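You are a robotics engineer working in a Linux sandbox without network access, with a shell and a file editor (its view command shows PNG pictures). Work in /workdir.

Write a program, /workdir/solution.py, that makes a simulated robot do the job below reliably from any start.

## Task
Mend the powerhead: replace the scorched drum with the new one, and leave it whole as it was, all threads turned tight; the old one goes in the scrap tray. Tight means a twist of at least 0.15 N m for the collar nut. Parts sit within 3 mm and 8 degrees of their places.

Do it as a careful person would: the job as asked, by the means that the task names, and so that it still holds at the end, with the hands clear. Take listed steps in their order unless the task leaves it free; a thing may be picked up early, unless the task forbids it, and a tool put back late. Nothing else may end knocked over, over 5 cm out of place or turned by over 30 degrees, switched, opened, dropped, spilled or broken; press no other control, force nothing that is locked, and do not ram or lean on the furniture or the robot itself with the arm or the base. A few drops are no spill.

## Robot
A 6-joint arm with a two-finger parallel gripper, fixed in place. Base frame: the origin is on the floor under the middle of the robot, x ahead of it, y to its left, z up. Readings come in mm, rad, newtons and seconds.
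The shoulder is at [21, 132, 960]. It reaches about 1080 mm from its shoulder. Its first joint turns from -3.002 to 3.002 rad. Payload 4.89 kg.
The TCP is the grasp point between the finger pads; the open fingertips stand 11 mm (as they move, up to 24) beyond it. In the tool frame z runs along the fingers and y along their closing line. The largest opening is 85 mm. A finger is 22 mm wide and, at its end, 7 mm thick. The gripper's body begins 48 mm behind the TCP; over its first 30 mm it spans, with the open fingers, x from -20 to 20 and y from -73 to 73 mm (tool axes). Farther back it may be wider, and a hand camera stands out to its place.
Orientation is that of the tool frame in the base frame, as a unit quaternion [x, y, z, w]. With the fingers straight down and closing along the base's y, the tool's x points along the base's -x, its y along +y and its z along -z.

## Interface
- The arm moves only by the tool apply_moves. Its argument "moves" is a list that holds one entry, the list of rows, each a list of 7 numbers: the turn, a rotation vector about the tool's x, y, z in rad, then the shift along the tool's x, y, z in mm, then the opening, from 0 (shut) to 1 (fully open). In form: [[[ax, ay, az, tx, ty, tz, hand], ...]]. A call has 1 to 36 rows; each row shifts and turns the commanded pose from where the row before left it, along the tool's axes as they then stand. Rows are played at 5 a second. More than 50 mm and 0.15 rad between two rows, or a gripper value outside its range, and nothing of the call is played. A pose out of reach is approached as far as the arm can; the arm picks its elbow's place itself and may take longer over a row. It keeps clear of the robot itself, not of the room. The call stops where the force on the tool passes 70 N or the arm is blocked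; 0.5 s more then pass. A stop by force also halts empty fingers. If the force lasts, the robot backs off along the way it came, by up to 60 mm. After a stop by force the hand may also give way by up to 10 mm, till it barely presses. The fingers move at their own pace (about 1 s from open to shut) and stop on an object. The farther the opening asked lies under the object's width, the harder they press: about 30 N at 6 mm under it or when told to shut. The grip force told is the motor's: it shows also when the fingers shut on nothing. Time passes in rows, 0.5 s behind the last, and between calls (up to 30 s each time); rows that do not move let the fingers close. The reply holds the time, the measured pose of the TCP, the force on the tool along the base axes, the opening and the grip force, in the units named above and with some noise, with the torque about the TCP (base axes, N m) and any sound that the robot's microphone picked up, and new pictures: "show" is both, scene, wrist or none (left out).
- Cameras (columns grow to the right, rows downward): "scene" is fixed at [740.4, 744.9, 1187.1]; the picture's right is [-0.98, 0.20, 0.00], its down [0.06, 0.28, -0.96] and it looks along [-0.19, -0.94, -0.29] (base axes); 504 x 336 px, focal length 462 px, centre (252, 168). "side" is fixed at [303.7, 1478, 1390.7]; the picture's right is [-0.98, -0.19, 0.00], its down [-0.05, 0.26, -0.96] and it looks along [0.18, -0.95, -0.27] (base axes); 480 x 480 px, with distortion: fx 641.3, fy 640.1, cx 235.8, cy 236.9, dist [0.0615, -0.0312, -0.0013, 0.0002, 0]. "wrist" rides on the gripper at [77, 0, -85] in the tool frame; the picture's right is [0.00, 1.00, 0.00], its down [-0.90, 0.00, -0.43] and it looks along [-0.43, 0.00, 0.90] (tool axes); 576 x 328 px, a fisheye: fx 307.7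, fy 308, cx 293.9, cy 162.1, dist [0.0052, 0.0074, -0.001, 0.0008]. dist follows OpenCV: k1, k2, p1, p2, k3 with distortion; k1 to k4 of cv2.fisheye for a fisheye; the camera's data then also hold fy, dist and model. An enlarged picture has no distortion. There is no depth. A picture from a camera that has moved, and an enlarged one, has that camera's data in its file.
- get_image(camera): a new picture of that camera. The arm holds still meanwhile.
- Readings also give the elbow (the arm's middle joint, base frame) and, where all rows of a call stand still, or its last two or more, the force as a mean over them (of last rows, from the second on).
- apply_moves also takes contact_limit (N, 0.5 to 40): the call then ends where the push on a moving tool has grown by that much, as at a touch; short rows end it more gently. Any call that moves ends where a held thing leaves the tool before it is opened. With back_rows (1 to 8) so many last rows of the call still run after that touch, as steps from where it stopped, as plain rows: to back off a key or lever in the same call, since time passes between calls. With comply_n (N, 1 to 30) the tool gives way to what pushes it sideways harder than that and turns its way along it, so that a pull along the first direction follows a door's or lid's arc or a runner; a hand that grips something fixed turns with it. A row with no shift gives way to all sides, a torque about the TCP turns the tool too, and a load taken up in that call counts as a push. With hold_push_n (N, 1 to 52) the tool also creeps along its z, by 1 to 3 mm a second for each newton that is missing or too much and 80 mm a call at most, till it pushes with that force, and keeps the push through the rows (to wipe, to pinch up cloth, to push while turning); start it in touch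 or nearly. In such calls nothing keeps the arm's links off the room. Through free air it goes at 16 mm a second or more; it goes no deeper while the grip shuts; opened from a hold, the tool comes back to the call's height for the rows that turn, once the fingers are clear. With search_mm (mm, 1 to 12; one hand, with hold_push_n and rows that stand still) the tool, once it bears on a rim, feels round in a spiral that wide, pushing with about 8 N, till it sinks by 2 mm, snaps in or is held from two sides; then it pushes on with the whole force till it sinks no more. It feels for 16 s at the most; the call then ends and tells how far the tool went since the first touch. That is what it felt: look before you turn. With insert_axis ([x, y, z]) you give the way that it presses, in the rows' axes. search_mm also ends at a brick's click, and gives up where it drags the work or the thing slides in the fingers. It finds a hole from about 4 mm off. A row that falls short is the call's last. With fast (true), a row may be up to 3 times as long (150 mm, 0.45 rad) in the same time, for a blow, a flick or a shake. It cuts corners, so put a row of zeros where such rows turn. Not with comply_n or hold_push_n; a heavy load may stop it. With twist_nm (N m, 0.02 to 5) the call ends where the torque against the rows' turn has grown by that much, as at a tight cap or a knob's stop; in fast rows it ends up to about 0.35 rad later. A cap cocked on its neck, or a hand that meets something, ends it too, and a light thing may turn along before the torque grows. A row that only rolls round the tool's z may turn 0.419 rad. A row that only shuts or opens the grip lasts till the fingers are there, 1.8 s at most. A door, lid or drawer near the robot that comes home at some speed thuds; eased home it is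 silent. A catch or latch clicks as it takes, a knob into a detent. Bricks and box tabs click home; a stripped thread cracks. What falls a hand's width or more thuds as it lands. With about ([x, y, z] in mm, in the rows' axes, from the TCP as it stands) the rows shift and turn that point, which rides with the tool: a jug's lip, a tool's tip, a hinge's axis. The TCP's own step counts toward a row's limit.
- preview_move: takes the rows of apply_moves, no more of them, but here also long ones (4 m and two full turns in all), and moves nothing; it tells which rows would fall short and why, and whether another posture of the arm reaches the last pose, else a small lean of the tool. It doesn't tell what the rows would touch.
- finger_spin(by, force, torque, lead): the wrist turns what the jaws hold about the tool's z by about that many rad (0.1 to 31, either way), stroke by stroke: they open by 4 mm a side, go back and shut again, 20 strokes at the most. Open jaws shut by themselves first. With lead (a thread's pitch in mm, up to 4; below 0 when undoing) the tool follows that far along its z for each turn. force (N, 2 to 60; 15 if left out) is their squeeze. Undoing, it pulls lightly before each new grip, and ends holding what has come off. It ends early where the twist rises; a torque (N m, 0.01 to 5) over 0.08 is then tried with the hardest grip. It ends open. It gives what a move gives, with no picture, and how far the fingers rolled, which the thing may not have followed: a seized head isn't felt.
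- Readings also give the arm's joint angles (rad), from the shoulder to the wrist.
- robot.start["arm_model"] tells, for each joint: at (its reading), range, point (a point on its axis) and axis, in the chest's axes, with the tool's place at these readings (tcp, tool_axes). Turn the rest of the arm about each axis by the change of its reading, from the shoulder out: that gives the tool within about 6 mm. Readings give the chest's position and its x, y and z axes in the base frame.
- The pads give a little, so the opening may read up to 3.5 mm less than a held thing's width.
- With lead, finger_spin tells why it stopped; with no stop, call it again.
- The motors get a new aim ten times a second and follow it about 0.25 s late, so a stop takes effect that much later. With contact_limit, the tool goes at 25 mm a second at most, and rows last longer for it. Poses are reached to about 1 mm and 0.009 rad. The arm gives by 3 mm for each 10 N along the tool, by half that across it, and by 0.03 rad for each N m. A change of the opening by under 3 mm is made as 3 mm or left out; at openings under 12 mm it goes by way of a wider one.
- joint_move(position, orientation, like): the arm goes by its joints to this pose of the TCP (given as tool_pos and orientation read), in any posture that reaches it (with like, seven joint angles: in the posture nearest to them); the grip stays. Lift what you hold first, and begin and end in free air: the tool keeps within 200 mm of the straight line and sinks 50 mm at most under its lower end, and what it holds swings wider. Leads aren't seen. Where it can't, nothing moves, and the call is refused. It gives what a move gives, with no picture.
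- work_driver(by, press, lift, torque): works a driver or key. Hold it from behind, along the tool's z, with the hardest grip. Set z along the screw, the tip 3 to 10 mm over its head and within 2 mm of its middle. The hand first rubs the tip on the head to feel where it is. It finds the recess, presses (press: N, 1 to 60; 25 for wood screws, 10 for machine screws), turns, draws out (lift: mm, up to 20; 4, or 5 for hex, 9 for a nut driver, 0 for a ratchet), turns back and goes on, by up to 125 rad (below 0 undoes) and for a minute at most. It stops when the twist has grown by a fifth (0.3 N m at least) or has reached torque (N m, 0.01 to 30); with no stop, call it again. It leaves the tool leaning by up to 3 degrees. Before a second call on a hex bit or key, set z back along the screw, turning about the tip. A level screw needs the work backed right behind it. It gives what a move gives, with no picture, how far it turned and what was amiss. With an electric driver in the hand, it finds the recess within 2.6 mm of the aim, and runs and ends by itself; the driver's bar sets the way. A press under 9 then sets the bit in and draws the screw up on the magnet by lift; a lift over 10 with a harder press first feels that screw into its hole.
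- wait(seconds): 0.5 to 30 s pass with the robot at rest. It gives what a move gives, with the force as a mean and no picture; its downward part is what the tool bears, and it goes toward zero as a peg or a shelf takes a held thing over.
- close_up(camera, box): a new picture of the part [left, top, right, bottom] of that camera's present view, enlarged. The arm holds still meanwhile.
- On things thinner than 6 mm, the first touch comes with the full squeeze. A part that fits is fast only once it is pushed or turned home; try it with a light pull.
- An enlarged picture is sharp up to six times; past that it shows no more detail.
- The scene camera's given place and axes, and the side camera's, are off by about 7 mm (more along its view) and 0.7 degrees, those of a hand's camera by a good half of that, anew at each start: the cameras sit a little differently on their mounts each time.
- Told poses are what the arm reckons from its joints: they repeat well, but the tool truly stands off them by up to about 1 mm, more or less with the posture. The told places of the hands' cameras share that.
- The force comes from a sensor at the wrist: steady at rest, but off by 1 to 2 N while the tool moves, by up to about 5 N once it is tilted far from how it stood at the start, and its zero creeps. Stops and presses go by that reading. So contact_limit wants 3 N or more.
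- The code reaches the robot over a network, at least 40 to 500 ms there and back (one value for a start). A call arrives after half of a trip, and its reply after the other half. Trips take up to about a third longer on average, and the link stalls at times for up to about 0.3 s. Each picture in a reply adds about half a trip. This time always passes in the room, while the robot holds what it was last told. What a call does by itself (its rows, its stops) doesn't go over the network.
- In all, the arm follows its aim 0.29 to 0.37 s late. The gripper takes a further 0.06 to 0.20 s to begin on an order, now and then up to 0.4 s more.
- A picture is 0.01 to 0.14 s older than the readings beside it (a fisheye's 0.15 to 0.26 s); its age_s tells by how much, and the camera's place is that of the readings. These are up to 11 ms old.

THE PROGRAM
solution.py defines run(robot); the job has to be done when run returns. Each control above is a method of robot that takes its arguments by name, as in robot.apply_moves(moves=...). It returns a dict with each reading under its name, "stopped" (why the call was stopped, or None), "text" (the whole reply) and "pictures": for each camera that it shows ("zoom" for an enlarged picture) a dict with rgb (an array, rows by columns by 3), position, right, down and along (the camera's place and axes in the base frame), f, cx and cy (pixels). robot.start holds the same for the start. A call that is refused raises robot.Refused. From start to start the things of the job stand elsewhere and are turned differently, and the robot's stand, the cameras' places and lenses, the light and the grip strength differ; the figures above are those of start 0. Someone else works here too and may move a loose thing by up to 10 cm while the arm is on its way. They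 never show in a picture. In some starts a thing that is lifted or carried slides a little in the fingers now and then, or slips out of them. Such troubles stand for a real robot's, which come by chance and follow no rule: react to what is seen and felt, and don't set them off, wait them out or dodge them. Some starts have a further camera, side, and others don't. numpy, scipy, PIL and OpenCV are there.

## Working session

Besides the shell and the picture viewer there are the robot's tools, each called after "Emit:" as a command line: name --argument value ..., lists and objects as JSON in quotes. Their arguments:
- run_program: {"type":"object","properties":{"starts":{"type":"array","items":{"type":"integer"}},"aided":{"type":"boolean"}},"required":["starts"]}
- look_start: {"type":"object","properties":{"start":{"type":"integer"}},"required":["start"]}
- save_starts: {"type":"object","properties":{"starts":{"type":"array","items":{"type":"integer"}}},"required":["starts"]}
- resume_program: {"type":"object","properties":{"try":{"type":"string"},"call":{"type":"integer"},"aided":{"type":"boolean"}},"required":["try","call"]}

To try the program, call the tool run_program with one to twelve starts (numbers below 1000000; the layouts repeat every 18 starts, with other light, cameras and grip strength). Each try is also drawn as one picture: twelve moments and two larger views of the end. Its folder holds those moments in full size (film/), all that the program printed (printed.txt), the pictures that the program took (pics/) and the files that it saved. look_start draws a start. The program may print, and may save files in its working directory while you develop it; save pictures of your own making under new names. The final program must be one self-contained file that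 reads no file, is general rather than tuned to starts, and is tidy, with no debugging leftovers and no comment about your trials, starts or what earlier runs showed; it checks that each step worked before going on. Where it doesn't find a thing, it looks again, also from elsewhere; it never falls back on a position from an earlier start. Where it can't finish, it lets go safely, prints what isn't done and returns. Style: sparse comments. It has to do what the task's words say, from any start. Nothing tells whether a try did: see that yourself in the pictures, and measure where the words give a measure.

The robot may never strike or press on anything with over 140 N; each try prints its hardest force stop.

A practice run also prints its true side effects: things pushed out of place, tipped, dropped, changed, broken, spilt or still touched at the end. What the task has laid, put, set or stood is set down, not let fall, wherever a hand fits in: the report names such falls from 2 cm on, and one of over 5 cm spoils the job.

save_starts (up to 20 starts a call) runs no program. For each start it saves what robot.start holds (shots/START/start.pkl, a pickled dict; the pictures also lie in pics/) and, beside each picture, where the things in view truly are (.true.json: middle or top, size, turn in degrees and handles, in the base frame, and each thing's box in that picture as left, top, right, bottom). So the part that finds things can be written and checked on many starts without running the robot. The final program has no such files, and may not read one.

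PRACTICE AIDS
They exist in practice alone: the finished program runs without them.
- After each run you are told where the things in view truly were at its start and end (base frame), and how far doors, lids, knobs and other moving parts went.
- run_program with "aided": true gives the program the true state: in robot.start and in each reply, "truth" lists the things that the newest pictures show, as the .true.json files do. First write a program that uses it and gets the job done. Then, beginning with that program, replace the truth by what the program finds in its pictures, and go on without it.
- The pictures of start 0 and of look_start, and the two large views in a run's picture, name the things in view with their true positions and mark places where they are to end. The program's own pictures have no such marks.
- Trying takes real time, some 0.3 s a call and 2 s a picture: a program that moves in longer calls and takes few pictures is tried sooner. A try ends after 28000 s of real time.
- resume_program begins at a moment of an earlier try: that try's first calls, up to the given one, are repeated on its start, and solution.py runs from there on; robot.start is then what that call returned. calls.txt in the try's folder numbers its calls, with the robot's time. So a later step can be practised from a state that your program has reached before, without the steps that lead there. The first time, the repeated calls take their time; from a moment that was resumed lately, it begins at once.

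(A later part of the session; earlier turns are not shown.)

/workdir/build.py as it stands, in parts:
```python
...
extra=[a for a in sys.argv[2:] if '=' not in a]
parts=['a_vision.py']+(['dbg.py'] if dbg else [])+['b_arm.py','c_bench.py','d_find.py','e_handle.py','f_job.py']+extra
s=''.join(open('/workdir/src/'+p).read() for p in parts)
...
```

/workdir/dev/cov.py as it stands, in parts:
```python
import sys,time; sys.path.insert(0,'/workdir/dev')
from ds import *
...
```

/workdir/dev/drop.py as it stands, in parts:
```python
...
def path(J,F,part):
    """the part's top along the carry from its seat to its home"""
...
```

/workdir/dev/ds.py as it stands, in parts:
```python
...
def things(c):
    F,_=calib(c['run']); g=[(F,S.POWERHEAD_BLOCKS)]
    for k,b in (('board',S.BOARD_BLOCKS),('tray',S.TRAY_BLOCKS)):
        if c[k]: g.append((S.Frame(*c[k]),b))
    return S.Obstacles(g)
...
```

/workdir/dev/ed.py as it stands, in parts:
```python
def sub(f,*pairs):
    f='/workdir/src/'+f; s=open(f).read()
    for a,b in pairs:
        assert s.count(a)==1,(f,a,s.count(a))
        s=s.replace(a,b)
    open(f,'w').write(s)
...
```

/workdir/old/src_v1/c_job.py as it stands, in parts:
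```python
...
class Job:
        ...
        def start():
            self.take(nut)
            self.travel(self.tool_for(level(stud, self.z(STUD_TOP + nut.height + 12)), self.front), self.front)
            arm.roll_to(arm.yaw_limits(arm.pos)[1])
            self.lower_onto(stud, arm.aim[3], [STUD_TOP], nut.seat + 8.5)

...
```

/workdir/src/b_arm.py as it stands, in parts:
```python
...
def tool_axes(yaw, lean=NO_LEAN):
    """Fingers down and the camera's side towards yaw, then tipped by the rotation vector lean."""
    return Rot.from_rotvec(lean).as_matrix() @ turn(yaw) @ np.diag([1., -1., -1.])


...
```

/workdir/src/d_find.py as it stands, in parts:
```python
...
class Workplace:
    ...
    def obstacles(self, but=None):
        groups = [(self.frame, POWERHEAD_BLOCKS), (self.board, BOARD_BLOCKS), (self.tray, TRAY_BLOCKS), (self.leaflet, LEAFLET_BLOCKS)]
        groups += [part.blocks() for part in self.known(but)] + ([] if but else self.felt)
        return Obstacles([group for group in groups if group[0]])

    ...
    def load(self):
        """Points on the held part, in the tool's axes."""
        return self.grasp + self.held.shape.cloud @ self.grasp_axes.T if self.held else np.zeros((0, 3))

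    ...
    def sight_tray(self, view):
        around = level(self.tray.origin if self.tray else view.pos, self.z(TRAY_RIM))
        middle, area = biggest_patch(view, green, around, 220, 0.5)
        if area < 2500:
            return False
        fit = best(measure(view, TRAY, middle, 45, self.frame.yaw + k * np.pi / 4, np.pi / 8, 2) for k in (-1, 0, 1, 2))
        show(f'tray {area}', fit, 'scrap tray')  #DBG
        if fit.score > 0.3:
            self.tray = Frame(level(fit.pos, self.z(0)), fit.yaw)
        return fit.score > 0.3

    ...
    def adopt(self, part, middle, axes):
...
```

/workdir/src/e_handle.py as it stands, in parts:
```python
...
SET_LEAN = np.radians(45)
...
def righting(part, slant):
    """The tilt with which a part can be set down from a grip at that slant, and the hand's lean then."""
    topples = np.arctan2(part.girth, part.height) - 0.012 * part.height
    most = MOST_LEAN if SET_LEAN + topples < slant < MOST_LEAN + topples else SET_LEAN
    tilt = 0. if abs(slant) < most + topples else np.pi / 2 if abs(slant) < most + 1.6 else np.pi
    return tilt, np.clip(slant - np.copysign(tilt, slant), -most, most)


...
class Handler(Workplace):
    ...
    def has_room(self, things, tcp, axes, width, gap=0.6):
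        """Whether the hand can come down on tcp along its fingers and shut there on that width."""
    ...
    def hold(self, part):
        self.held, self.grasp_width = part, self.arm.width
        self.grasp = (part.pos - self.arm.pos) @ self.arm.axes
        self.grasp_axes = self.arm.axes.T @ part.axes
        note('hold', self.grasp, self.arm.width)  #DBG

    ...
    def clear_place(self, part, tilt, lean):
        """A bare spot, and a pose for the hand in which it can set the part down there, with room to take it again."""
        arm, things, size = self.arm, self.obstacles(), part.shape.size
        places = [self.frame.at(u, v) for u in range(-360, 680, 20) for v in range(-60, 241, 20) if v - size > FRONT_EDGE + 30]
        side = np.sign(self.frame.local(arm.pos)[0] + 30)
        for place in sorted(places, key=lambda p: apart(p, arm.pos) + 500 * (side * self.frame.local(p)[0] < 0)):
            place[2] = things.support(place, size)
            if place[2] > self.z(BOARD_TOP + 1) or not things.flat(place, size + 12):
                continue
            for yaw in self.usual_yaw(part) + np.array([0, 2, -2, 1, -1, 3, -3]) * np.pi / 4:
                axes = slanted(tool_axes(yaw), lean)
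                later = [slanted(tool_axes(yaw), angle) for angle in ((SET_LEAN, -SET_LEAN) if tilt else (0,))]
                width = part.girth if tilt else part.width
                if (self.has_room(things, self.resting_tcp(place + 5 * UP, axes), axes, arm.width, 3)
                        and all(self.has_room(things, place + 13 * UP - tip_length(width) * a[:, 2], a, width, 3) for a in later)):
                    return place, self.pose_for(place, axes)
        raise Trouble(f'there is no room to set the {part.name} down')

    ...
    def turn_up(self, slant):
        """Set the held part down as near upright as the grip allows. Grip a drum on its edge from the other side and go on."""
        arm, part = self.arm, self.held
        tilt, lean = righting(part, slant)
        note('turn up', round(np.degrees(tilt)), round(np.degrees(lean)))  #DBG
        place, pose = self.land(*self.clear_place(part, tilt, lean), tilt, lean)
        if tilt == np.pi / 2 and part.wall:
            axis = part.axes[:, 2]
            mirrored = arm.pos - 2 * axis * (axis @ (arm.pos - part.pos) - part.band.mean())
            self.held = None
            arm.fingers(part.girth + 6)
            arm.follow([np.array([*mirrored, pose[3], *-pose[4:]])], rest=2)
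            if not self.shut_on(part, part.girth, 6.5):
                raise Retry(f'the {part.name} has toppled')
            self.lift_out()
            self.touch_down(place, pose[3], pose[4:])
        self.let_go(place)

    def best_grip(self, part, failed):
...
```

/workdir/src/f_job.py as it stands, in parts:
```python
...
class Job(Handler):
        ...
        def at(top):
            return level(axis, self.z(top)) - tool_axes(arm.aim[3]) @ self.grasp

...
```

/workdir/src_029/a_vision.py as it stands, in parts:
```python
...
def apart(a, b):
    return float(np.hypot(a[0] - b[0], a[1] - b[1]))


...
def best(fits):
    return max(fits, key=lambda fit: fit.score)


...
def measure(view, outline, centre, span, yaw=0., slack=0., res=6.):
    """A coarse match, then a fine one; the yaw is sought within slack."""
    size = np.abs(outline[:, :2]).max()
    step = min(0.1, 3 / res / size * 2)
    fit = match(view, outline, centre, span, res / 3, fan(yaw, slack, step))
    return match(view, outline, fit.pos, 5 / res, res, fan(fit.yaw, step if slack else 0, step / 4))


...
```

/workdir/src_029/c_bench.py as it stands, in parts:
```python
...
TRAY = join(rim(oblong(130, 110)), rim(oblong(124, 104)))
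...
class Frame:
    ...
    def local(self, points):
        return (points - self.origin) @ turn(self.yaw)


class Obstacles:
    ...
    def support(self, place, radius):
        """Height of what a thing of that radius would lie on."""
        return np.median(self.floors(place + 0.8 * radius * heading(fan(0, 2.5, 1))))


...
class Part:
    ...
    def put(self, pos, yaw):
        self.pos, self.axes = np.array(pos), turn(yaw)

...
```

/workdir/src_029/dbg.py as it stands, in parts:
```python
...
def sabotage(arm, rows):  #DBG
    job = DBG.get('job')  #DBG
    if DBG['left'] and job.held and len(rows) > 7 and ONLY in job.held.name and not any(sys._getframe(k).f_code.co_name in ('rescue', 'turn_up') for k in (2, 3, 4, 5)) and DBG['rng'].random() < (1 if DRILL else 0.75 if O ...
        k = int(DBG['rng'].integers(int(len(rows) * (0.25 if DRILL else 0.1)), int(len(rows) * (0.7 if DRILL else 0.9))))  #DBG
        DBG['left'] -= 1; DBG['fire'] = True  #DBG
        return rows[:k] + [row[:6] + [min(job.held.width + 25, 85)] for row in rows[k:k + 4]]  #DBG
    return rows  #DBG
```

```bash
cd /workdir && sed -n 159,200p runs/031_start52/log.txt | grep -A14 "^rescue" | cut -c1-200; echo; sed -n 206,250p runs/031_start37/log.txt | grep -A24 "^rescue" | head -26| cut -c1-200; echo; grep -n -B12 "RETRY.*-270.3" runs/031_start40/log.txt | cut -c1-200
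```

```text
rescue scorched drum slant 135 w 67 cost 8.9 [-255.2   92.9   38.8] [ 78.54 -44.1    8.94   0.  ]
  [391] travel<rescue n=24  p=[-282.    75.6   71. ] d=[ 0.2 -0.2 -0.4] yaw=78 f=[-0.78 -0.04  1.66] tz=0.02 w=79.2  
  [394] rescue<take n=11 [5.0] p=[-257.6   92.1   41. ] d=[ 0.6 -0.3 -0.1] yaw=78 f=[-1.1  0.1  1.3] tz=0.08 w=79.2  
  [395] settle<rescue n=1  p=[-256.9   92.6   40.9] d=[-0.1 -0.8  0. ] yaw=78 f=[-0.8  0.5  1.3] tz=0.06 w=79.2  
  [396] settle<rescue n=1  p=[-257.5   90.9   41. ] d=[ 0.5  0.9 -0.1] yaw=78 f=[-0.8 -0.1  1.4] tz=0.04 w=79.2  
  [397] settle<rescue n=1  p=[-256.9   91.8   40.5] d=[-0.1  0.   0.4] yaw=79 f=[-1.7  0.5  1.2] tz=0.14 w=79.2  
  [398] rescue<take n=3 [4.0] p=[-255.4   93.    39. ] d=[ 0.2 -0.1 -0.2] yaw=79 f=[-0.5  0.2  0.8] tz=0.02 w=79.2  
  [400] rescue<take n=3 [3.0] p=[-255.4   93.    37.4] d=[ 0.2 -0.1 -0.1] yaw=79 f=[-1.1  0.2  1.5] tz=0.08 w=79.2  
  [401] fingers<shut_on n=2  p=[-255.4   93.    37.4] d=[ 0.2 -0.1 -0.1] yaw=79 f=[-0.95 -0.09  1.59] tz=0.05 w=66.8  
hold [22.09 -0.21 25.07] 66.8
  [403] lift_out<rescue n=6 [12.0] p=[-255.    93.2   65.6] d=[-0.2 -0.3  0.7] yaw=79 f=[-0.8 -0.5 -0.6] tz=0.02 w=66.8  
turn up 90 45
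STOP there is no room to set the scorched drum down
  [417] stand_clear<run n=63 [4.0] p=[-255.1   93.5   37.4] d=[  -0.1   -0.6 -221.1] yaw=79 f=[-0.7 -0.1  1.4] tz=0.09 w=66.8 stopped in row 10: the force on the tool changed 
  [419] fingers<withdraw n=2  p=[-255.1   93.5   37.4] d=[0. 0. 0.] yaw=79 f=[-1.01 -0.19  1.35] tz=0.07 w=79.2  

rescue new drum slant 135 w 67 cost 8.3 [-191.5  -82.6   23.5] [131.53 -33.69 -29.83   0.  ]
  [500] travel<rescue n=11  p=[-193.3 -114.1   55.5] d=[-0.1 -0.3 -0.2] yaw=131 f=[ 0.1  -2.1   0.06] tz=0.17 w=79.2  
  [503] rescue<take n=11 [5.0] p=[-191.9  -84.9   25.9] d=[ 0.3  0.1 -0.3] yaw=131 f=[-0.9 -1.7 -0.7] tz=0.17 w=79.2  
  [505] rescue<take n=3 [4.0] p=[-191.7  -82.6   23.7] d=[ 0.2  0.  -0.2] yaw=131 f=[-0.6 -1.7 -0.5] tz=0.16 w=79.2  
  [506] rescue<take n=3 [3.0] p=[-191.9  -82.6   22. ] d=[0.4 0.  0. ] yaw=131 f=[-0.3 -1.3  0.5] tz=0.1 w=79.2  
  [509] fingers<shut_on n=2  p=[-191.9  -82.7   22.1] d=[ 0.4  0.1 -0.1] yaw=131 f=[-0.58 -1.77  0.24] tz=0.14 w=67.2  
hold [12.16 -0.34 19.01] 67.2
  [510] lift_out<rescue n=1 [12.0] p=[-191.8  -82.8   26.6] d=[0.3 0.2 0.4] yaw=131 f=[ 0.2 -1.4 -1.7] tz=0.06 w=67.2  
turn up 90 45
  [518] travel<touch_down n=32  p=[-269.   -40.5   51.7] d=[-2.7  0.8 -1.2] yaw=48 f=[-1.57 -2.25 -0.68] tz=-0.03 w=67.2 FORCED: left the tool 
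RESCUE FAILED a part slipped out of the fingers 67.2
  [520] fingers<withdraw n=2  p=[-269.   -40.6   51.6] d=[0.  0.1 0.1] yaw=48 f=[-1.79 -1.83  0.68] tz=0.02 w=79.6  
  [521] withdraw<rescue n=3  p=[-249.7  -41.4   72.6] d=[ 0.   0.2 -0.6] yaw=48 f=[-1.34 -2.12  0.96] tz=0.08 w=79.6  
  [529] travel<views_of n=32  p=[-341.8    9.   133.6] d=[-0.3  0.3  0.1] yaw=135 f=[ 0.07 -1.42 -0.12] tz=-0.03 w=85.2  
  [531] travel<views_of n=7  p=[-277.3  -71.2  133.5] d=[0.2 0.5 0.2] yaw=135 f=[-0.87 -0.76  0.08] tz=-0.03 w=85.2  
  [534] travel<views_of n=7  p=[-212.3    9.6  133.6] d=[ 0.2 -0.3  0.1] yaw=135 f=[-0.01 -1.21 -0.05] tz=-0.01 w=85.2  
inspect new drum 58 at [-277.1  -40.7   18.2] s=0.76 c=0.94 [-276.4  -46.6   33.5] tilt 90 T[-276.1  -46.9   34.2] y-44 t90 z[718.0, 790.0]
rescue new drum slant -30 w 67 cost -1.1 [-277.1  -46.6   36.8] [226.53 -43.55  41.29   0.  ]
  [548] travel<rescue n=34  p=[-316.1  -47.7   58.8] d=[0.  0.1 0.5] yaw=227 f=[ 0.69 -1.7  -2.27] tz=-0.23 w=79.2  
  [551] rescue<take n=11 [5.0] p=[-279.3  -46.3   38.1] d=[-0.4 -0.4  0.2] yaw=227 f=[ 0.5 -1.5 -1.7] tz=-0.2 w=79.2  
  [552] settle<rescue n=1  p=[-280.4  -46.8   38.1] d=[0.7 0.1 0.2] yaw=227 f=[ 1.  -2.  -1.6] tz=-0.28 w=79.2  

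204-  [446] travel<spot n=6  p=[-126.7   96.3   77.3] d=[0.4 0.3 0.2] yaw=143 f=[ 0.06  0.01 -0.6 ] tz=0.0 w=41.6  
205-spot scorched drum #49: [-126.4   96.2   27.5] yaw=-8.0 s=0.68 T[-126.5   96.1   14. ] y53 t0 z[720.0, 747.0]
206-  [447] grip<take n=2  p=[-126.6   96.1   56.3] d=[0.2 0.1 0.2] yaw=142 f=[-0.1  0.5  0. ] tz=0.02 w=33.7  
207-  [449] grip<take n=4 [5.0] p=[-126.5   96.3   43.5] d=[ 0.1 -0.1 -0.4] yaw=142 f=[ 0.1  0.6 -0.1] tz=0.02 w=33.7  
208-  [450] settle<grip n=1  p=[-126.7   96.3   42.1] d=[ 0.3 -0.1  0.2] yaw=142 f=[ 0.   0.3 -0.3] tz=0.02 w=33.7  
209-  [452] fingers<shut_on n=2  p=[-126.7   96.3   42.1] d=[ 0.3 -0.1  0.2] yaw=142 f=[-0.23  0.27  0.3 ] tz=0.02 w=20.8  
210-hold [ 0.08 -0.28 14.65] 20.8
211-gripped scorched drum #50: [-126.8   96.1   27.5] yaw=-8.0 s=0.59 T[-127.2   95.4   14. ] y52 t0 z[720.0, 748.0]
212-hold [ 0.09  0.17 14.65] 20.8
213-  [454] lift_out<pick n=7 [12.0] p=[-126.6   96.2   74.6] d=[0.2 0.  0.7] yaw=142 f=[ 0.   0.1 -1.6] tz=-0.03 w=20.8  
214-  [457] travel<step n=9  p=[-221.    77.9  113.6] d=[ 0.1 -0.5  0.5] yaw=135 f=[-0.27  0.41 -1.92] tz=-0.01 w=20.8  
215-  [461] travel<look_from n=13  p=[-270.3  -39.6  240.2] d=[ 0.3 -0.4 -0.2] yaw=134 f=[-0.25  0.48 -0.56] tz=0.0 w=0.0 FORCED: left the tool {'heard': 'thud'}
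216:RETRY scorched drum a part slipped out of the fingers [-270.3  -39.6  240.2]
```

```bash
cd /workdir && for d in runs/02[019]_start* runs/031_start*; do echo -n "${d#runs/}: "; grep "^tray" $d/log.txt | sed 's/tray \([0-9]*\).* s=\([0-9.]*\).*/\1:\2/' | tr '\n' ' '; echo; done | column -c 200; grep -n "^frame\|^leaflet\|^board\|^tray\|^new drum" runs/031_start52/log.txt | cut -c1-140; ls runs/031_start40/pics/*wrist.png | tail -6
```

```text
18:frame [ 654.48 -384.67  719.94] 225.1014905108862 [array([ 14.2,  -0.1, 146. ]), array([-32.7,   0.1, 132. ]), array([ 77.1,  -0.1, 145. 
27:board #14: [279.8 -16.1  10. ] yaw=225.3 s=0.81 
28:leaflet #14: [ 69. 130.   0.] yaw=207.9 s=0.66 T[101.4 224.6 133.1] y-152 t0 z[720.0, 985.0]
29:tray 12708.0 #14: [-225.6   88.4   28. ] yaw=225.4 s=0.64 T[-224.1   90.8   14.1] y-135 t0 z[720.0, 748.0]
30:new drum #14: [-293.3  -70.7   27.5] yaw=-5.7 s=0.51 
runs/031_start40/pics/259_wrist.png
runs/031_start40/pics/261_wrist.png
runs/031_start40/pics/263_wrist.png
runs/031_start40/pics/265_wrist.png
runs/031_start40/pics/272_wrist.png
runs/031_start40/pics/472_wrist.pngbash: column: command not found
```

```bash
cd /workdir && for d in runs/02[09]_start* runs/031_start*; do echo -n "${d#runs/}: "; grep "^tray" $d/log.txt | sed 's/tray \([0-9]*\).* s=\([0-9.]*\).*/\1:\2/' | tr '\n' ' '; echo -n "| "; done | fold -w 200; P=runs/031_start40/pics; ls $P/*.png | sed -n 48,56p | tr '\n' ' '; cat > dev/t10.py <<'E'
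import sys; sys.path.insert(0,'/workdir/dev')
from cov import *
st=pickle.load(open('shots/16/start.pkl','rb'))
class R: start=st; Refused=Exception
J=S.Job(R); F=J.frame=S.Frame(np.array([654.48,-384.67,719.94]),np.radians(225.1))
J.board=S.Frame(F.at(280,-16),F.yaw); J.tray=S.Frame(F.at(-225,88),F.yaw); J.leaflet=S.Frame(F.at(69,130),np.radians(207.9))
J.new_drum.put(F.at(-293,-70,27.5),0); J.cover.put(F.at(555,25,40),F.yaw)
for p,h in ((J.sprocket,(277,7,19)),(J.collar,(335,11,21)),(J.nuts[0],(335,-41,23)),(J.washer,(405,35,5.5)),(J.nuts[1],(405,-25,13))): p.put(F.at(*h),F.yaw)
part=J.old_drum; J.adopt(part,F.at(-254,94,17.7),np.diag([1.,-1,-1]))
g=J.best_grip(part,[]); print(g.slant,g.cost)
J.arm.pos,J.arm.axes,J.arm.width=g.tcp,g.axes,66.8; J.hold(part)
from collections import Counter
C=Counter(); hr=J.has_room
def h(things,tcp,axes,w,gap=.6):
    r=hr(things,tcp,axes,w,gap); C[(tuple(F.local(tcp)[:2].round(-2)),round(w,1),bool(r))]+=1; return r
J.has_room=h
try: pl,pose=J.clear_place(part,*S.righting(part,g.slant)); print(F.local(pl),np.degrees(pose[3:]))
except S.Trouble as e: print(e)
print({(*map(int,k[0]),*map(float,k[1:])):v for k,v in C.items()})
E
python3 dev/t10.py
```

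```text
020_start12: 12664:0.66 7408:0.45 10184:0.66 | 020_start13: 11876:0.66 5140:0.41 9256:0.64 9168:0.66 | 020_start14: 13300:0.67 7232:0.48 10584:0.68 10612:0.67 | 020_start15: 8412:0.60 6512:0.36 5400:0
.61 | 020_start16: 11620:0.69 | 020_start2: 11968:0.63 5248:0.37 7156:0.44 4956:0.45 9536:0.65 9644:0.66 | 020_start4: 12704:0.67 | 020_start5: 8744:0.62 5008:0.37 5948:0.62 | 020_start6: 9940:0.65 26
76:0.49 7772:0.64 7940:0.59 | 020_start7: 12176:0.66 6120:0.44 9212:0.69 | 020_start8: 12360:0.72 6208:0.47 9532:0.69 9572:0.68 | 020_start9: 13012:0.60 6808:0.49 10048:0.62 10136:0.61 | 029_start20: 
13060:0.63 7072:0.49 10060:0.62 10104:0.62 | 029_start23: 12084:0.65 5296:0.44 9404:0.67 9448:0.65 | 029_start26: 13068:0.62 7872:0.46 10592:0.66 10696:0.61 | 029_start29: 12812:0.64 6976:0.44 10156:0
.64 | 029_start32: 10564:0.68 5176:0.48 9124:0.67 7756:0.68 | 029_start35: 12192:0.66 | 031_start37: 11672:0.61 2916:0.44 7676:0.64 7576:0.64 | 031_start40: 9380:0.64 5072:0.40 5060:0.40 3968:0.65 406
0:0.65 | 031_start43: 12356:0.67 6316:0.45 9188:0.69 9276:0.68 | 031_start46: 12696:0.65 6396:0.46 10148:0.67 10232:0.67 | 031_start49: 10796:0.65 4812:0.48 8116:0.64 8008:0.63 | 031_start52: 12708:0.
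64 | runs/031_start40/pics/219_wrist.png runs/031_start40/pics/221_zoom.png runs/031_start40/pics/224_zoom.png runs/031_start40/pics/226_zoom.png runs/031_start40/pics/228_zoom.png runs/031_start40/pics/233_zoom.png runs/031_start40/pics/236_wrist.png runs/031_start40/pics/240_zoom.png runs/031_start40/pics/242_zoom.png 2.356194490192345 8.695574287564279
there is no room to set the scorched drum down
{(-300, 100, 66.8, 0.0): 25, (-400, 100, 66.8, 0.0): 32, (-300, 100, 66.8, 1.0): 10, (-300, 100, 67.4, 1.0): 13, (-400, 100, 67.4, 0.0): 12, (-400, 100, 66.8, 1.0): 3, (-300, 100, 67.4, 0.0): 3, (-400, 0, 66.8, 1.0): 9, (-300, 0, 66.8, 0.0): 15, (-300, 200, 66.8, 0.0): 103, (-400, 200, 66.8, 0.0): 33, (-400, 0, 66.8, 0.0): 15, (-300, 0, 66.8, 1.0): 8, (-300, 0, 67.4, 1.0): 8, (-400, 0, 67.4, 0.0): 11, (-300, 0, 67.4, 0.0): 4, (-400, 100, 67.4, 1.0): 2, (-300, 200, 66.8, 1.0): 2, (-300, 200, 67.4, 1.0): 1, (-400, 200, 67.4, 0.0): 1, (-200, 200, 66.8, 0.0): 65, (-400, 0, 67.4, 1.0): 4, (-200, 0, 66.8, 0.0): 14, (-200, 0, 66.8, 1.0): 5, (-200, 0, 67.4, 0.0): 6, (-200, 0, 67.4, 1.0): 4, (-300, 200, 67.4, 0.0): 1, (-200, -100, 66.8, 1.0): 1, (-200, -100, 66.8, 0.0): 1, (-300, 300, 66.8, 0.0): 15, (-200, 300, 66.8, 0.0): 12, (-100, 100, 66.8, 0.0): 7, (-400, 300, 66.8, 0.0): 3, (300, 100, 66.8, 0.0): 13, (400, 100, 66.8, 1.0): 18, (400, 100, 67.4, 1.0): 15, (300, 100, 67.4, 0.0): 2, (400, 100, 66.8, 0.0): 73, (300, 100, 67.4, 1.0): 1, (400, 100, 67.4, 0.0): 15, (400, 200, 66.8, 0.0): 125, (300, 200, 66.8, 0.0): 3, (400, 200, 67.4, 1.0): 21, (400, 200, 67.4, 0.0): 21, (400, 200, 66.8, 1.0): 12, (400, 300, 66.8, 0.0): 12, (500, 100, 66.8, 0.0): 53, (500, 100, 66.8, 1.0): 15, (500, 200, 66.8, 0.0): 151, (500, 200, 66.8, 1.0): 14, (500, 300, 66.8, 0.0): 15, (500, 100, 67.4, 0.0): 8,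 (500, 100, 67.4, 1.0): 3, (500, 200, 67.4, 1.0): 15, (500, 200, 67.4, 0.0): 16, (600, 100, 66.8, 0.0): 59, (600, 200, 66.8, 0.0): 164, (600, 100, 66.8, 1.0): 6, (600, 200, 66.8, 1.0): 1, (600, 300, 66.8, 0.0): 15, (600, 100, 67.4, 0.0): 3, (600, 200, 67.4, 1.0): 1, (600, 200, 67.4, 0.0): 1, (700, 100, 66.8, 0.0): 13, (700, 200, 66.8, 0.0): 33, (700, 300, 66.8, 0.0): 3}
```

```bash
cd /workdir && python3 - <<'E'
import sys; sys.path.insert(0,'dev')
from ed import *
sub('d_find.py',("""        if area < 2500:
            return False
        fit = best(measure(view, TRAY, middle, 45, self.frame.yaw + k * np.pi / 4, np.pi / 8, 2) for k in (-1, 0, 1, 2))
""","""        if area < 800:
            return False
        fit = best(measure(view, TRAY, middle, 65, self.frame.yaw + k * np.pi / 4, np.pi / 8, 2) for k in (-1, 0, 1, 2))
"""))
sub('e_handle.py',("""        for place in sorted(places, key=lambda p: apart(p, arm.pos) + 500 * (side * self.frame.local(p)[0] < 0)):
            place[2] = things.support(place, size)
""","""        places.sort(key=lambda p: apart(p, arm.pos) + 500 * (side * self.frame.local(p)[0] < 0))
        for leans, place in product([(SET_LEAN, -SET_LEAN), (0,)] if tilt else [(0,)], places):
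            place[2] = things.support(place, size)
"""),
("""for angle in ((SET_LEAN, -SET_LEAN) if tilt else (0,))]""","""for angle in leans]"""),
("""        if tilt == np.pi / 2 and part.wall:
            axis = part.axes[:, 2]
            mirrored = arm.pos - 2 * axis * (axis @ (arm.pos - part.pos) - part.band.mean())
            self.held = None
""","""        axis = part.axes[:, 2]
        mirrored = arm.pos - 2 * axis * (axis @ (arm.pos - part.pos) - part.band.mean())
        if tilt == np.pi / 2 and part.wall and self.has_room(self.obstacles(), mirrored, tool_axes(pose[3], -pose[4:]), part.girth):
            self.held = None
"""))
sub('dbg.py',("for k in (2, 3, 4, 5))","for k in (2, 3, 4, 5, 6))"))
E
python3 build.py dbg; python3 dev/t10.py | head -2; cat dev/ds.py
```

```text
1784 lines
2.356194490192345 8.695574287564279
[-340.   60.    0.] [ 45.1  31.9 -31.8   0. ]
"""dataset of inspections: views, place, truth"""
import sys,re; sys.path.insert(0,'/workdir/dev')
from o import *
np.set_printoptions(suppress=True,precision=1,linewidth=200)
MK={'collar nut':S.make_nut,'clutch cover':S.make_cover,'retaining collar':S.make_collar,'cup washer':S.make_washer,'rim sprocket':S.make_sprocket,'scorched drum':lambda:S.make_drum('scorched drum',S.SCORCHED),'new drum':lambda:S.make_drum('new drum',S.STEEL)}
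def shots(run):
    files=[f for f in sorted(glob.glob(run+'/pics/*.png'),key=lambda f:int(os.path.basename(f).split('_')[0])) if '/000_' not in f and 'scene' not in f]
    cams=[json.loads(l) for l in open(run+'/cams.txt')]
    return {c[0]:(f,c) for f,c in zip(files,cams)}
def view(run,sh,n):
    f,c=sh[n]; p=load(f); assert np.allclose(p['position'],c[6][0],atol=0.2),(run,n); p['position']=np.array(c[2]); return S.View(p,calib(run)[1])
def cases(pattern):
    out=[]
    for run in sorted(glob.glob(pattern)):
        if not os.path.exists(run+'/calib.pkl'): continue
        sh=shots(run); F,_=calib(run); board=tray=None
        for l in open(run+'/log.txt'):
            m=re.match(r'(board|tray).* #\d+: \[(.*?)\] yaw=(\S+) s=(\S+)',l)
            if m and float(m[4])>0.3:
                p=np.array(m[2].split(),float); fr=(F.at(p[0],p[1],0),np.radians(float(m[3])))
                if m[1]=='board': board=fr
                else: tray=fr
            m=re.match(r'inspect (.*) (\d+) at \[(.*?)\]',l)
            if m:
                n=int(m[2]); place=np.array(m[3].split(),float)
                T=[t for k in (n,n-1,n-2) for t in sh[k][1][3] or [] if t['name']==m[1] and 'centre' in t]
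                T=min(T,key=lambda t:np.linalg.norm(F.local(np.array(t['centre']))-place)) if T else None
                out.append(dict(run=run,n=n,name=m[1],place=place,board=board,tray=tray,true=None if T is None else (F.local(np.array(T['centre'])),T['tilt'])))
    return out
def things(c):
    F,_=calib(c['run']); g=[(F,S.POWERHEAD_BLOCKS)]
    for k,b in (('board',S.BOARD_BLOCKS),('tray',S.TRAY_BLOCKS)):
        if c[k]: g.append((S.Frame(*c[k]),b))
    return S.Obstacles(g)
def overlay(views,shape,mid,ax,size=200,draw=True):
    ims=[]
    for v in views:
        im=v.pic['rgb'][...,::-1].copy()
        pts=shape.showing(ax,v.pos-mid)[0]
        q=v.pixel(pts+mid); c=q.mean(0); h=max(np.abs(q-c).max()*1.5,20); k=size/2/h
        im=cv2.warpAffine(im,np.array([[k,0,size/2-k*(c[0]-.5)],[0,k,size/2-k*(c[1]-.5)]]),(size,size),flags=cv2.INTER_CUBIC)
        if draw:
            for p in (q-c)*k+size/2:
                if 0<=p[0]<size and 0<=p[1]<size: im[int(p[1]),int(p[0])]=(0,0,255)
        ims.append(im)
    return np.hstack(ims)
```

Emit:
run_program --starts '[54,55,56,57,58,59,60,61,62,63,64,65]' --aided true

```text
start 54: the program ran to its end; ended at 838 s after 392 calls; force stops 0; side effects: none; picture: runs/032_start54/film.png
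truly, at the start (base frame, mm): new drum middle [746.0, -3.0, 734.0], turned 161.0 degrees; clutch cover middle [586.0, -241.0, 846.0], turned -135.0 degrees; collar nut middle [564.0, -263.0, 859.0], turned -135.0 degrees; collar nut middle [530.0, -297.0, 859.0], turned -135.0 degrees; scorched drum middle [619.0, -209.0, 821.0], turned -135.0 degrees; scrap tray top [841.0, -113.0, 724.0], turned -135.0 degrees
truly, at the end (base frame, mm): new drum middle [619.0, -208.0, 821.0], turned 166.0 degrees; clutch cover middle [586.0, -241.0, 846.0], turned -135.0 degrees; collar nut middle [564.0, -263.0, 859.0], turned -44.0 degrees; collar nut middle [530.0, -297.0, 859.0], turned -54.0 degrees; scorched drum middle [842.0, -112.0, 738.0], turned -135.0 degrees; scrap tray top [841.0, -113.0, 724.0], turned -135.0 degrees; scrap tray middle [841.0, -113.0, 734.0], turned -135.0 degrees
Done: the new drum is fitted, both nuts are tight, and the scorched drum is in the tray.

start 55: the program ran to its end; ended at 855 s after 378 calls; force stops 0; side effects: none; picture: runs/032_start55/film.png
truly, at the start (base frame, mm): new drum middle [741.0, -234.0, 734.0], turned 43.0 degrees; rim sprocket middle [619.0, -421.0, 829.0], turned -135.0 degrees; clutch cover middle [586.0, -453.0, 846.0], turned -135.0 degrees; collar nut middle [564.0, -475.0, 859.0], turned -135.0 degrees; collar nut middle [530.0, -509.0, 859.0], turned -135.0 degrees; scorched drum middle [619.0, -421.0, 821.0], turned -135.0 degrees; scrap tray top [841.0, -325.0, 724.0], turned -135.0 degrees
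truly, at the end (base frame, mm): new drum middle [618.0, -421.0, 821.0], turned 43.0 degrees; rim sprocket middle [618.0, -421.0, 829.0], turned -137.0 degrees; clutch cover middle [587.0, -453.0, 846.0], turned -135.0 degrees; collar nut middle [564.0, -475.0, 859.0], turned -61.0 degrees; collar nut middle [530.0, -509.0, 859.0], turned -65.0 degrees; scorched drum middle [841.0, -325.0, 738.0], turned -135.0 degrees; scrap tray top [841.0, -325.0, 724.0], turned -135.0 degrees; scrap tray middle [841.0, -325.0, 734.0], turned -135.0 degrees; clutch leaflet middle [833.0, -604.0, 853.0], turned -136.0 degrees
Done: the new drum is fitted, both nuts are tight, and the scorched drum is in the tray.

start 56: the program ran to its end; ended at 862 s after 374 calls; force stops 0; side effects: none; picture: runs/032_start56/film.png
truly, at the start (base frame, mm): new drum middle [843.0, -69.0, 734.0], turned 47.0 degrees; clutch cover middle [657.0, -312.0, 846.0], turned -135.0 degrees; collar nut middle [635.0, -334.0, 859.0], turned -135.0 degrees; collar nut middle [601.0, -367.0, 859.0], turned -135.0 degrees; scorched drum middle [690.0, -279.0, 821.0], turned -135.0 degrees; scrap tray top [912.0, -183.0, 724.0], turned -135.0 degrees; clutch parts board middle [481.0, -466.0, 729.0], turned -135.0 degrees; clutch leaflet middle [776.0, -502.0, 853.0], turned -143.0 degrees
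truly, at the end (base frame, mm): new drum middle [690.0, -279.0, 821.0], turned 44.0 degrees; clutch cover middle [657.0, -312.0, 846.0], turned -135.0 degrees; collar nut middle [635.0, -334.0, 859.0], turned -43.0 degrees; collar nut middle [601.0, -367.0, 859.0], turned -51.0 degrees; scorched drum middle [912.0, -183.0, 738.0], turned -135.0 degrees; scrap tray top [912.0, -183.0, 724.0], turned -135.0 degrees; scrap tray middle [912.0, -183.0, 734.0], turned -135.0 degrees
Done: the new drum is fitted, both nuts are tight, and the scorched drum is in the tray.

start 57: the program ran to its end; ended at 302 s after 101 calls; force stops 0; side effects: none; picture: runs/032_start57/film.png
truly, at the start (base frame, mm): new drum middle [699.0, -153.0, 734.0], turned 22.0 degrees; rim sprocket middle [619.0, -350.0, 829.0], turned -135.0 degrees; clutch cover middle [586.0, -383.0, 846.0], turned -135.0 degrees; collar nut middle [564.0, -404.0, 859.0], turned -135.0 degrees; collar nut middle [530.0, -438.0, 859.0], turned -135.0 degrees; scorched drum middle [619.0, -350.0, 821.0], turned -135.0 degrees; scrap tray top [834.0, -217.0, 724.0], turned -52.0 degrees; clutch parts board middle [410.0, -537.0, 729.0], turned -135.0 degrees; clutch leaflet middle [723.0, -516.0, 853.0], turned -134.0 degrees
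truly, at the end (base frame, mm): new drum middle [699.0, -153.0, 734.0], turned 22.0 degrees; rim sprocket middle [619.0, -350.0, 829.0], turned -135.0 degrees; cup washer middle [619.0, -350.0, 838.0], turned -135.0 degrees; clutch cover middle [434.0, -788.0, 740.0], turned -135.0 degrees; retaining collar middle [619.0, -350.0, 842.0], turned -135.0 degrees; collar nut middle [352.0, -556.0, 736.0], turned 165.0 degrees; collar nut middle [314.0, -616.0, 726.0], turned 165.0 degrees; scorched drum middle [619.0, -350.0, 821.0], turned -135.0 degrees; scrap tray top [834.0, -217.0, 724.0], turned -52.0 degrees; clutch parts board middle [410.0, -537.0, 729.0], turned -135.0 degrees; clutch leaflet middle [723.0, -516.0, 853.0], turned -134.0 degrees
Stopped: there is no room to set the clutch cover down. Not done: take off the cover; take off the retaining collar; take off the cup washer; take off the rim sprocket; put the scorched drum in the tray; fit the new drum; fit the rim sprocket; fit the cup washer; push on the retaining collar; fit the cover; tighten the inner collar nut; tighten the outer collar nut; check the scrap tray

start 58: the program ran to its end; ended at 458 s after 198 calls; force stops 0; side effects: clutch side cover on the floor; picture: runs/032_start58/film.png
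truly, at the start (base frame, mm): new drum middle [890.0, -171.0, 734.0], turned -103.0 degrees; clutch cover middle [692.0, -418.0, 846.0], turned -135.0 degrees; collar nut middle [671.0, -440.0, 859.0], turned -135.0 degrees; collar nut middle [637.0, -474.0, 859.0], turned -135.0 degrees; scorched drum middle [725.0, -385.0, 821.0], turned -135.0 degrees; scrap tray top [948.0, -290.0, 724.0], turned -135.0 degrees
truly, at the end (base frame, mm): new drum middle [890.0, -171.0, 734.0], turned -103.0 degrees; rim sprocket middle [725.0, -385.0, 829.0], turned -135.0 degrees; cup washer middle [725.0, -385.0, 838.0], turned -135.0 degrees; clutch cover middle [524.0, -349.0, 20.0], turned -154.0 degrees; retaining collar middle [725.0, -385.0, 842.0], turned -135.0 degrees; collar nut middle [463.0, -594.0, 736.0], turned 165.0 degrees; collar nut middle [421.0, -653.0, 726.0], turned 165.0 degrees; scorched drum middle [725.0, -385.0, 821.0], turned -135.0 degrees; scrap tray top [948.0, -290.0, 724.0], turned -135.0 degrees; scrap tray middle [948.0, -290.0, 734.0], turned -135.0 degrees; clutch leaflet middle [804.0, -625.0, 853.0], turned -139.0 degrees
Stopped: the clutch cover was not found. Not done: take off the cover; take off the retaining collar; take off the cup washer; take off the rim sprocket; put the scorched drum in the tray; fit the new drum; fit the rim sprocket; fit the cup washer; push on the retaining collar; fit the cover; tighten the inner collar nut; tighten the outer collar nut; check the scrap tray

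start 59: the program ran to its end; ended at 831 s after 394 calls; force stops 0; side effects: none; picture: runs/032_start59/film.png
truly, at the start (base frame, mm): new drum middle [793.0, -188.0, 734.0], turned 53.0 degrees; clutch cover middle [551.0, -489.0, 846.0], turned -135.0 degrees; collar nut middle [529.0, -511.0, 859.0], turned -135.0 degrees; collar nut middle [495.0, -544.0, 859.0], turned -135.0 degrees; scorched drum middle [583.0, -456.0, 821.0], turned -135.0 degrees; scrap tray top [806.0, -361.0, 724.0], turned -135.0 degrees
truly, at the end (base frame, mm): new drum middle [583.0, -456.0, 821.0], turned 45.0 degrees; clutch cover middle [551.0, -489.0, 846.0], turned -135.0 degrees; collar nut middle [529.0, -511.0, 859.0], turned -63.0 degrees; collar nut middle [495.0, -544.0, 859.0], turned -69.0 degrees; scorched drum middle [805.0, -360.0, 738.0], turned -135.0 degrees; scrap tray top [806.0, -361.0, 724.0], turned -135.0 degrees; scrap tray middle [806.0, -361.0, 734.0], turned -135.0 degrees; clutch leaflet middle [807.0, -620.0, 853.0], turned -133.0 degrees
Done: the new drum is fitted, both nuts are tight, and the scorched drum is in the tray.

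start 60: the program ran to its end; ended at 744 s after 347 calls; force stops 0; side effects: none; picture: runs/032_start60/film.png
truly, at the start (base frame, mm): new drum middle [878.0, -103.0, 734.0], turned 48.0 degrees; rim sprocket middle [689.0, -350.0, 829.0], turned -135.0 degrees; clutch cover middle [657.0, -383.0, 846.0], turned -135.0 degrees; collar nut middle [635.0, -404.0, 859.0], turned -135.0 degrees; collar nut middle [601.0, -438.0, 859.0], turned -135.0 degrees; scorched drum middle [689.0, -350.0, 821.0], turned -135.0 degrees; scrap tray top [912.0, -255.0, 724.0], turned -135.0 degrees
truly, at the end (base frame, mm): new drum middle [689.0, -350.0, 821.0], turned 46.0 degrees; rim sprocket middle [689.0, -350.0, 829.0], turned -134.0 degrees; clutch cover middle [657.0, -383.0, 846.0], turned -135.0 degrees; collar nut middle [635.0, -404.0, 859.0], turned -48.0 degrees; collar nut middle [601.0, -438.0, 859.0], turned -56.0 degrees; scorched drum middle [912.0, -255.0, 738.0], turned -135.0 degrees; scrap tray top [912.0, -255.0, 724.0], turned -135.0 degrees; scrap tray middle [912.0, -255.0, 734.0], turned -135.0 degrees
Done: the new drum is fitted, both nuts are tight, and the scorched drum is in the tray.

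start 61: the program ran to its end; ended at 914 s after 430 calls; force stops 0; side effects: none; picture: runs/032_start61/film.png
truly, at the start (base frame, mm): new drum middle [720.0, -212.0, 734.0], turned 108.0 degrees; clutch cover middle [586.0, -453.0, 846.0], turned -135.0 degrees; collar nut middle [564.0, -475.0, 859.0], turned -135.0 degrees; collar nut middle [531.0, -509.0, 859.0], turned -135.0 degrees; scorched drum middle [619.0, -420.0, 821.0], turned -135.0 degrees; scrap tray top [842.0, -325.0, 724.0], turned -135.0 degrees
truly, at the end (base frame, mm): new drum middle [619.0, -420.0, 821.0], turned 104.0 degrees; clutch cover middle [586.0, -454.0, 846.0], turned -135.0 degrees; collar nut middle [564.0, -475.0, 859.0], turned -56.0 degrees; collar nut middle [531.0, -509.0, 859.0], turned -3.0 degrees; scorched drum middle [841.0, -324.0, 738.0], turned -135.0 degrees; scrap tray top [842.0, -325.0, 724.0], turned -135.0 degrees; scrap tray middle [842.0, -325.0, 734.0], turned -135.0 degrees
Done: the new drum is fitted, both nuts are tight, and the scorched drum is in the tray.

start 62: the program ran to its end; ended at 838 s after 364 calls; force stops 0; side effects: none; picture: runs/032_start62/film.png
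truly, at the start (base frame, mm): new drum middle [715.0, -110.0, 734.0], turned 159.0 degrees; rim sprocket middle [619.0, -279.0, 829.0], turned -135.0 degrees; clutch cover middle [586.0, -312.0, 846.0], turned -135.0 degrees; collar nut middle [564.0, -334.0, 859.0], turned -135.0 degrees; collar nut middle [530.0, -367.0, 859.0], turned -135.0 degrees; scorched drum middle [619.0, -279.0, 821.0], turned -135.0 degrees; scrap tray top [842.0, -184.0, 724.0], turned -135.0 degrees; clutch parts board middle [410.0, -467.0, 729.0], turned -135.0 degrees
truly, at the end (base frame, mm): new drum middle [619.0, -279.0, 821.0], turned 165.0 degrees; rim sprocket middle [619.0, -279.0, 829.0], turned -135.0 degrees; clutch cover middle [587.0, -311.0, 846.0], turned -135.0 degrees; collar nut middle [564.0, -334.0, 859.0], turned -50.0 degrees; collar nut middle [530.0, -367.0, 859.0], turned -57.0 degrees; scorched drum middle [841.0, -183.0, 738.0], turned -135.0 degrees; scrap tray top [842.0, -184.0, 724.0], turned -135.0 degrees; scrap tray middle [842.0, -184.0, 734.0], turned -135.0 degrees
Done: the new drum is fitted, both nuts are tight, and the scorched drum is in the tray.

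start 63: the program ran to its end; ended at 836 s after 393 calls; force stops 0; side effects: none; picture: runs/032_start63/film.png
truly, at the start (base frame, mm): new drum middle [860.0, -193.0, 734.0], turned 83.0 degrees; rim sprocket middle [689.0, -421.0, 829.0], turned -135.0 degrees; clutch cover middle [657.0, -453.0, 846.0], turned -135.0 degrees; collar nut middle [635.0, -475.0, 859.0], turned -135.0 degrees; collar nut middle [601.0, -509.0, 859.0], turned -135.0 degrees; scorched drum middle [689.0, -421.0, 821.0], turned -135.0 degrees; scrap tray top [912.0, -325.0, 724.0], turned -135.0 degrees
truly, at the end (base frame, mm): new drum middle [689.0, -420.0, 821.0], turned 104.0 degrees; rim sprocket middle [689.0, -420.0, 829.0], turned -17.0 degrees; clutch cover middle [657.0, -453.0, 846.0], turned -135.0 degrees; collar nut middle [635.0, -475.0, 859.0], turned -52.0 degrees; collar nut middle [601.0, -509.0, 859.0], turned -59.0 degrees; scorched drum middle [902.0, -324.0, 738.0], turned -135.0 degrees; scrap tray top [912.0, -325.0, 724.0], turned -135.0 degrees; scrap tray middle [912.0, -325.0, 734.0], turned -135.0 degrees; clutch leaflet middle [912.0, -600.0, 853.0], turned -139.0 degrees
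Done: the new drum is fitted, both nuts are tight, and the scorched drum is in the tray.

start 64: the program ran to its end; ended at 924 s after 405 calls; force stops 0; side effects: none; picture: runs/032_start64/film.png
truly, at the start (base frame, mm): new drum middle [715.0, -130.0, 734.0], turned -179.0 degrees; clutch cover middle [586.0, -312.0, 846.0], turned -135.0 degrees; collar nut middle [564.0, -334.0, 859.0], turned -135.0 degrees; collar nut middle [530.0, -367.0, 859.0], turned -135.0 degrees; scorched drum middle [619.0, -279.0, 821.0], turned -135.0 degrees; scrap tray top [842.0, -184.0, 724.0], turned -135.0 degrees
truly, at the end (base frame, mm): new drum middle [619.0, -279.0, 821.0], turned -135.0 degrees; clutch cover middle [586.0, -312.0, 846.0], turned -135.0 degrees; collar nut middle [564.0, -334.0, 859.0], turned -49.0 degrees; collar nut middle [530.0, -367.0, 859.0], turned -57.0 degrees; scorched drum middle [841.0, -182.0, 738.0], turned -135.0 degrees; scrap tray top [842.0, -184.0, 724.0], turned -135.0 degrees; scrap tray middle [842.0, -184.0, 734.0], turned -135.0 degrees
Done: the new drum is fitted, both nuts are tight, and the scorched drum is in the tray.

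start 65: the program ran to its end; ended at 741 s after 368 calls; force stops 0; side effects: none; picture: runs/032_start65/film.png
truly, at the start (base frame, mm): new drum middle [855.0, -196.0, 734.0], turned 97.0 degrees; clutch cover middle [657.0, -453.0, 846.0], turned -135.0 degrees; collar nut middle [635.0, -475.0, 859.0], turned -135.0 degrees; collar nut middle [601.0, -509.0, 859.0], turned -135.0 degrees; scorched drum middle [690.0, -420.0, 821.0], turned -135.0 degrees; scrap tray top [912.0, -325.0, 724.0], turned -135.0 degrees
truly, at the end (base frame, mm): new drum middle [689.0, -421.0, 821.0], turned 105.0 degrees; clutch cover middle [657.0, -453.0, 846.0], turned -135.0 degrees; collar nut middle [635.0, -475.0, 859.0], turned -55.0 degrees; collar nut middle [601.0, -509.0, 859.0], turned -59.0 degrees; scorched drum middle [901.0, -323.0, 738.0], turned -135.0 degrees; scrap tray top [912.0, -325.0, 724.0], turned -135.0 degrees; scrap tray middle [912.0, -325.0, 734.0], turned -135.0 degrees
Done: the new drum is fitted, both nuts are tight, and the scorched drum is in the tray.
```

```bash
cd /workdir; python3 dev/dr.py 032 54 55 56 57 58 59 60 61 62 63 64 65; grep -h "^twist" runs/032_start*/log.txt | cut -d' ' -f2 | tr '\n' ' '; grep -c SLID runs/032_start*/log.txt | tr '\n' ' '
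```

```text
##### 54
##### 55
L371 tighten the outer collar nut  .insp#73(458,-64,5 t1/0 e1 s1.33)
##### 56
L180 fit the new drum  .insp#46(-352,-23,14 t2/0 e2 s0.88)
##### 57
L89 take off the cover  STOP there is no room to set the clutch cover down 
##### 58
L86 take off the cover  RETRY(ed out of the fingers [188.2 7. 216.8] ) STOP the clutch cover was not found 
##### 59
L292 fit the cover  RETRY(ed out of the fingers [443.9 22.5 80.9] ) insp#61(534,24,19 t3/0 e2 s0.90) insp#64(535,24,19 t2/0 e2 s1.09)
L337 tighten the inner collar nut  RETRY(ed out of the fingers [260.8 -30.3 64.2] ) .insp#77(310,-38,16 t2/0 e1 s1.09)
##### 60
##### 61
L31 undo the outer collar nut  RETRY(ed out of the fingers [296.8 -16. 57.6] ) .insp#23(260,2,22 t109/101 e2 s0.51) R-60 U0/-45
L229 fit the new drum  RETRY(ed out of the fingers [-133.8 -45.9 125.6] ) insp#56(-179,-62,13 t1/0 e2 s0.71) insp#59(-179,-62,13 t1/0 e1 s1.00)
##### 62
##### 63
L204 fit the rim sprocket  RETRY(ed out of the fingers [119.6 4.5 180.8] ) ..insp#54(182,6,11 t23/156 e1 s0.92) R15 U0/15
L329 fit the cover  insp#72(554,-26,20 t1/0 e1 s1.11)
##### 64
L311 fit the cover  RETRY(er does not sit right [24.1 1.4 184.3] ) insp#63(46,-0,127 t2/0 e2 s0.75) R0 U0/0
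##### 65
0.32 0.39 0.33 0.33 0.3 0.3 0.37 0.36 0.29 0.34 0.31 0.3 0.32 0.32 0.29 0.32 0.35 0.32 0.41 0.29 runs/032_start54/log.txt:1 runs/032_start55/log.txt:1 runs/032_start56/log.txt:3 runs/032_start57/log.txt:0 runs/032_start58/log.txt:0 runs/032_start59/log.txt:2 runs/032_start60/log.txt:1 runs/032_start61/log.txt:1 runs/032_start62/log.txt:1 runs/032_start63/log.txt:2 runs/032_start64/log.txt:2 runs/032_start65/log.txt:0 
```

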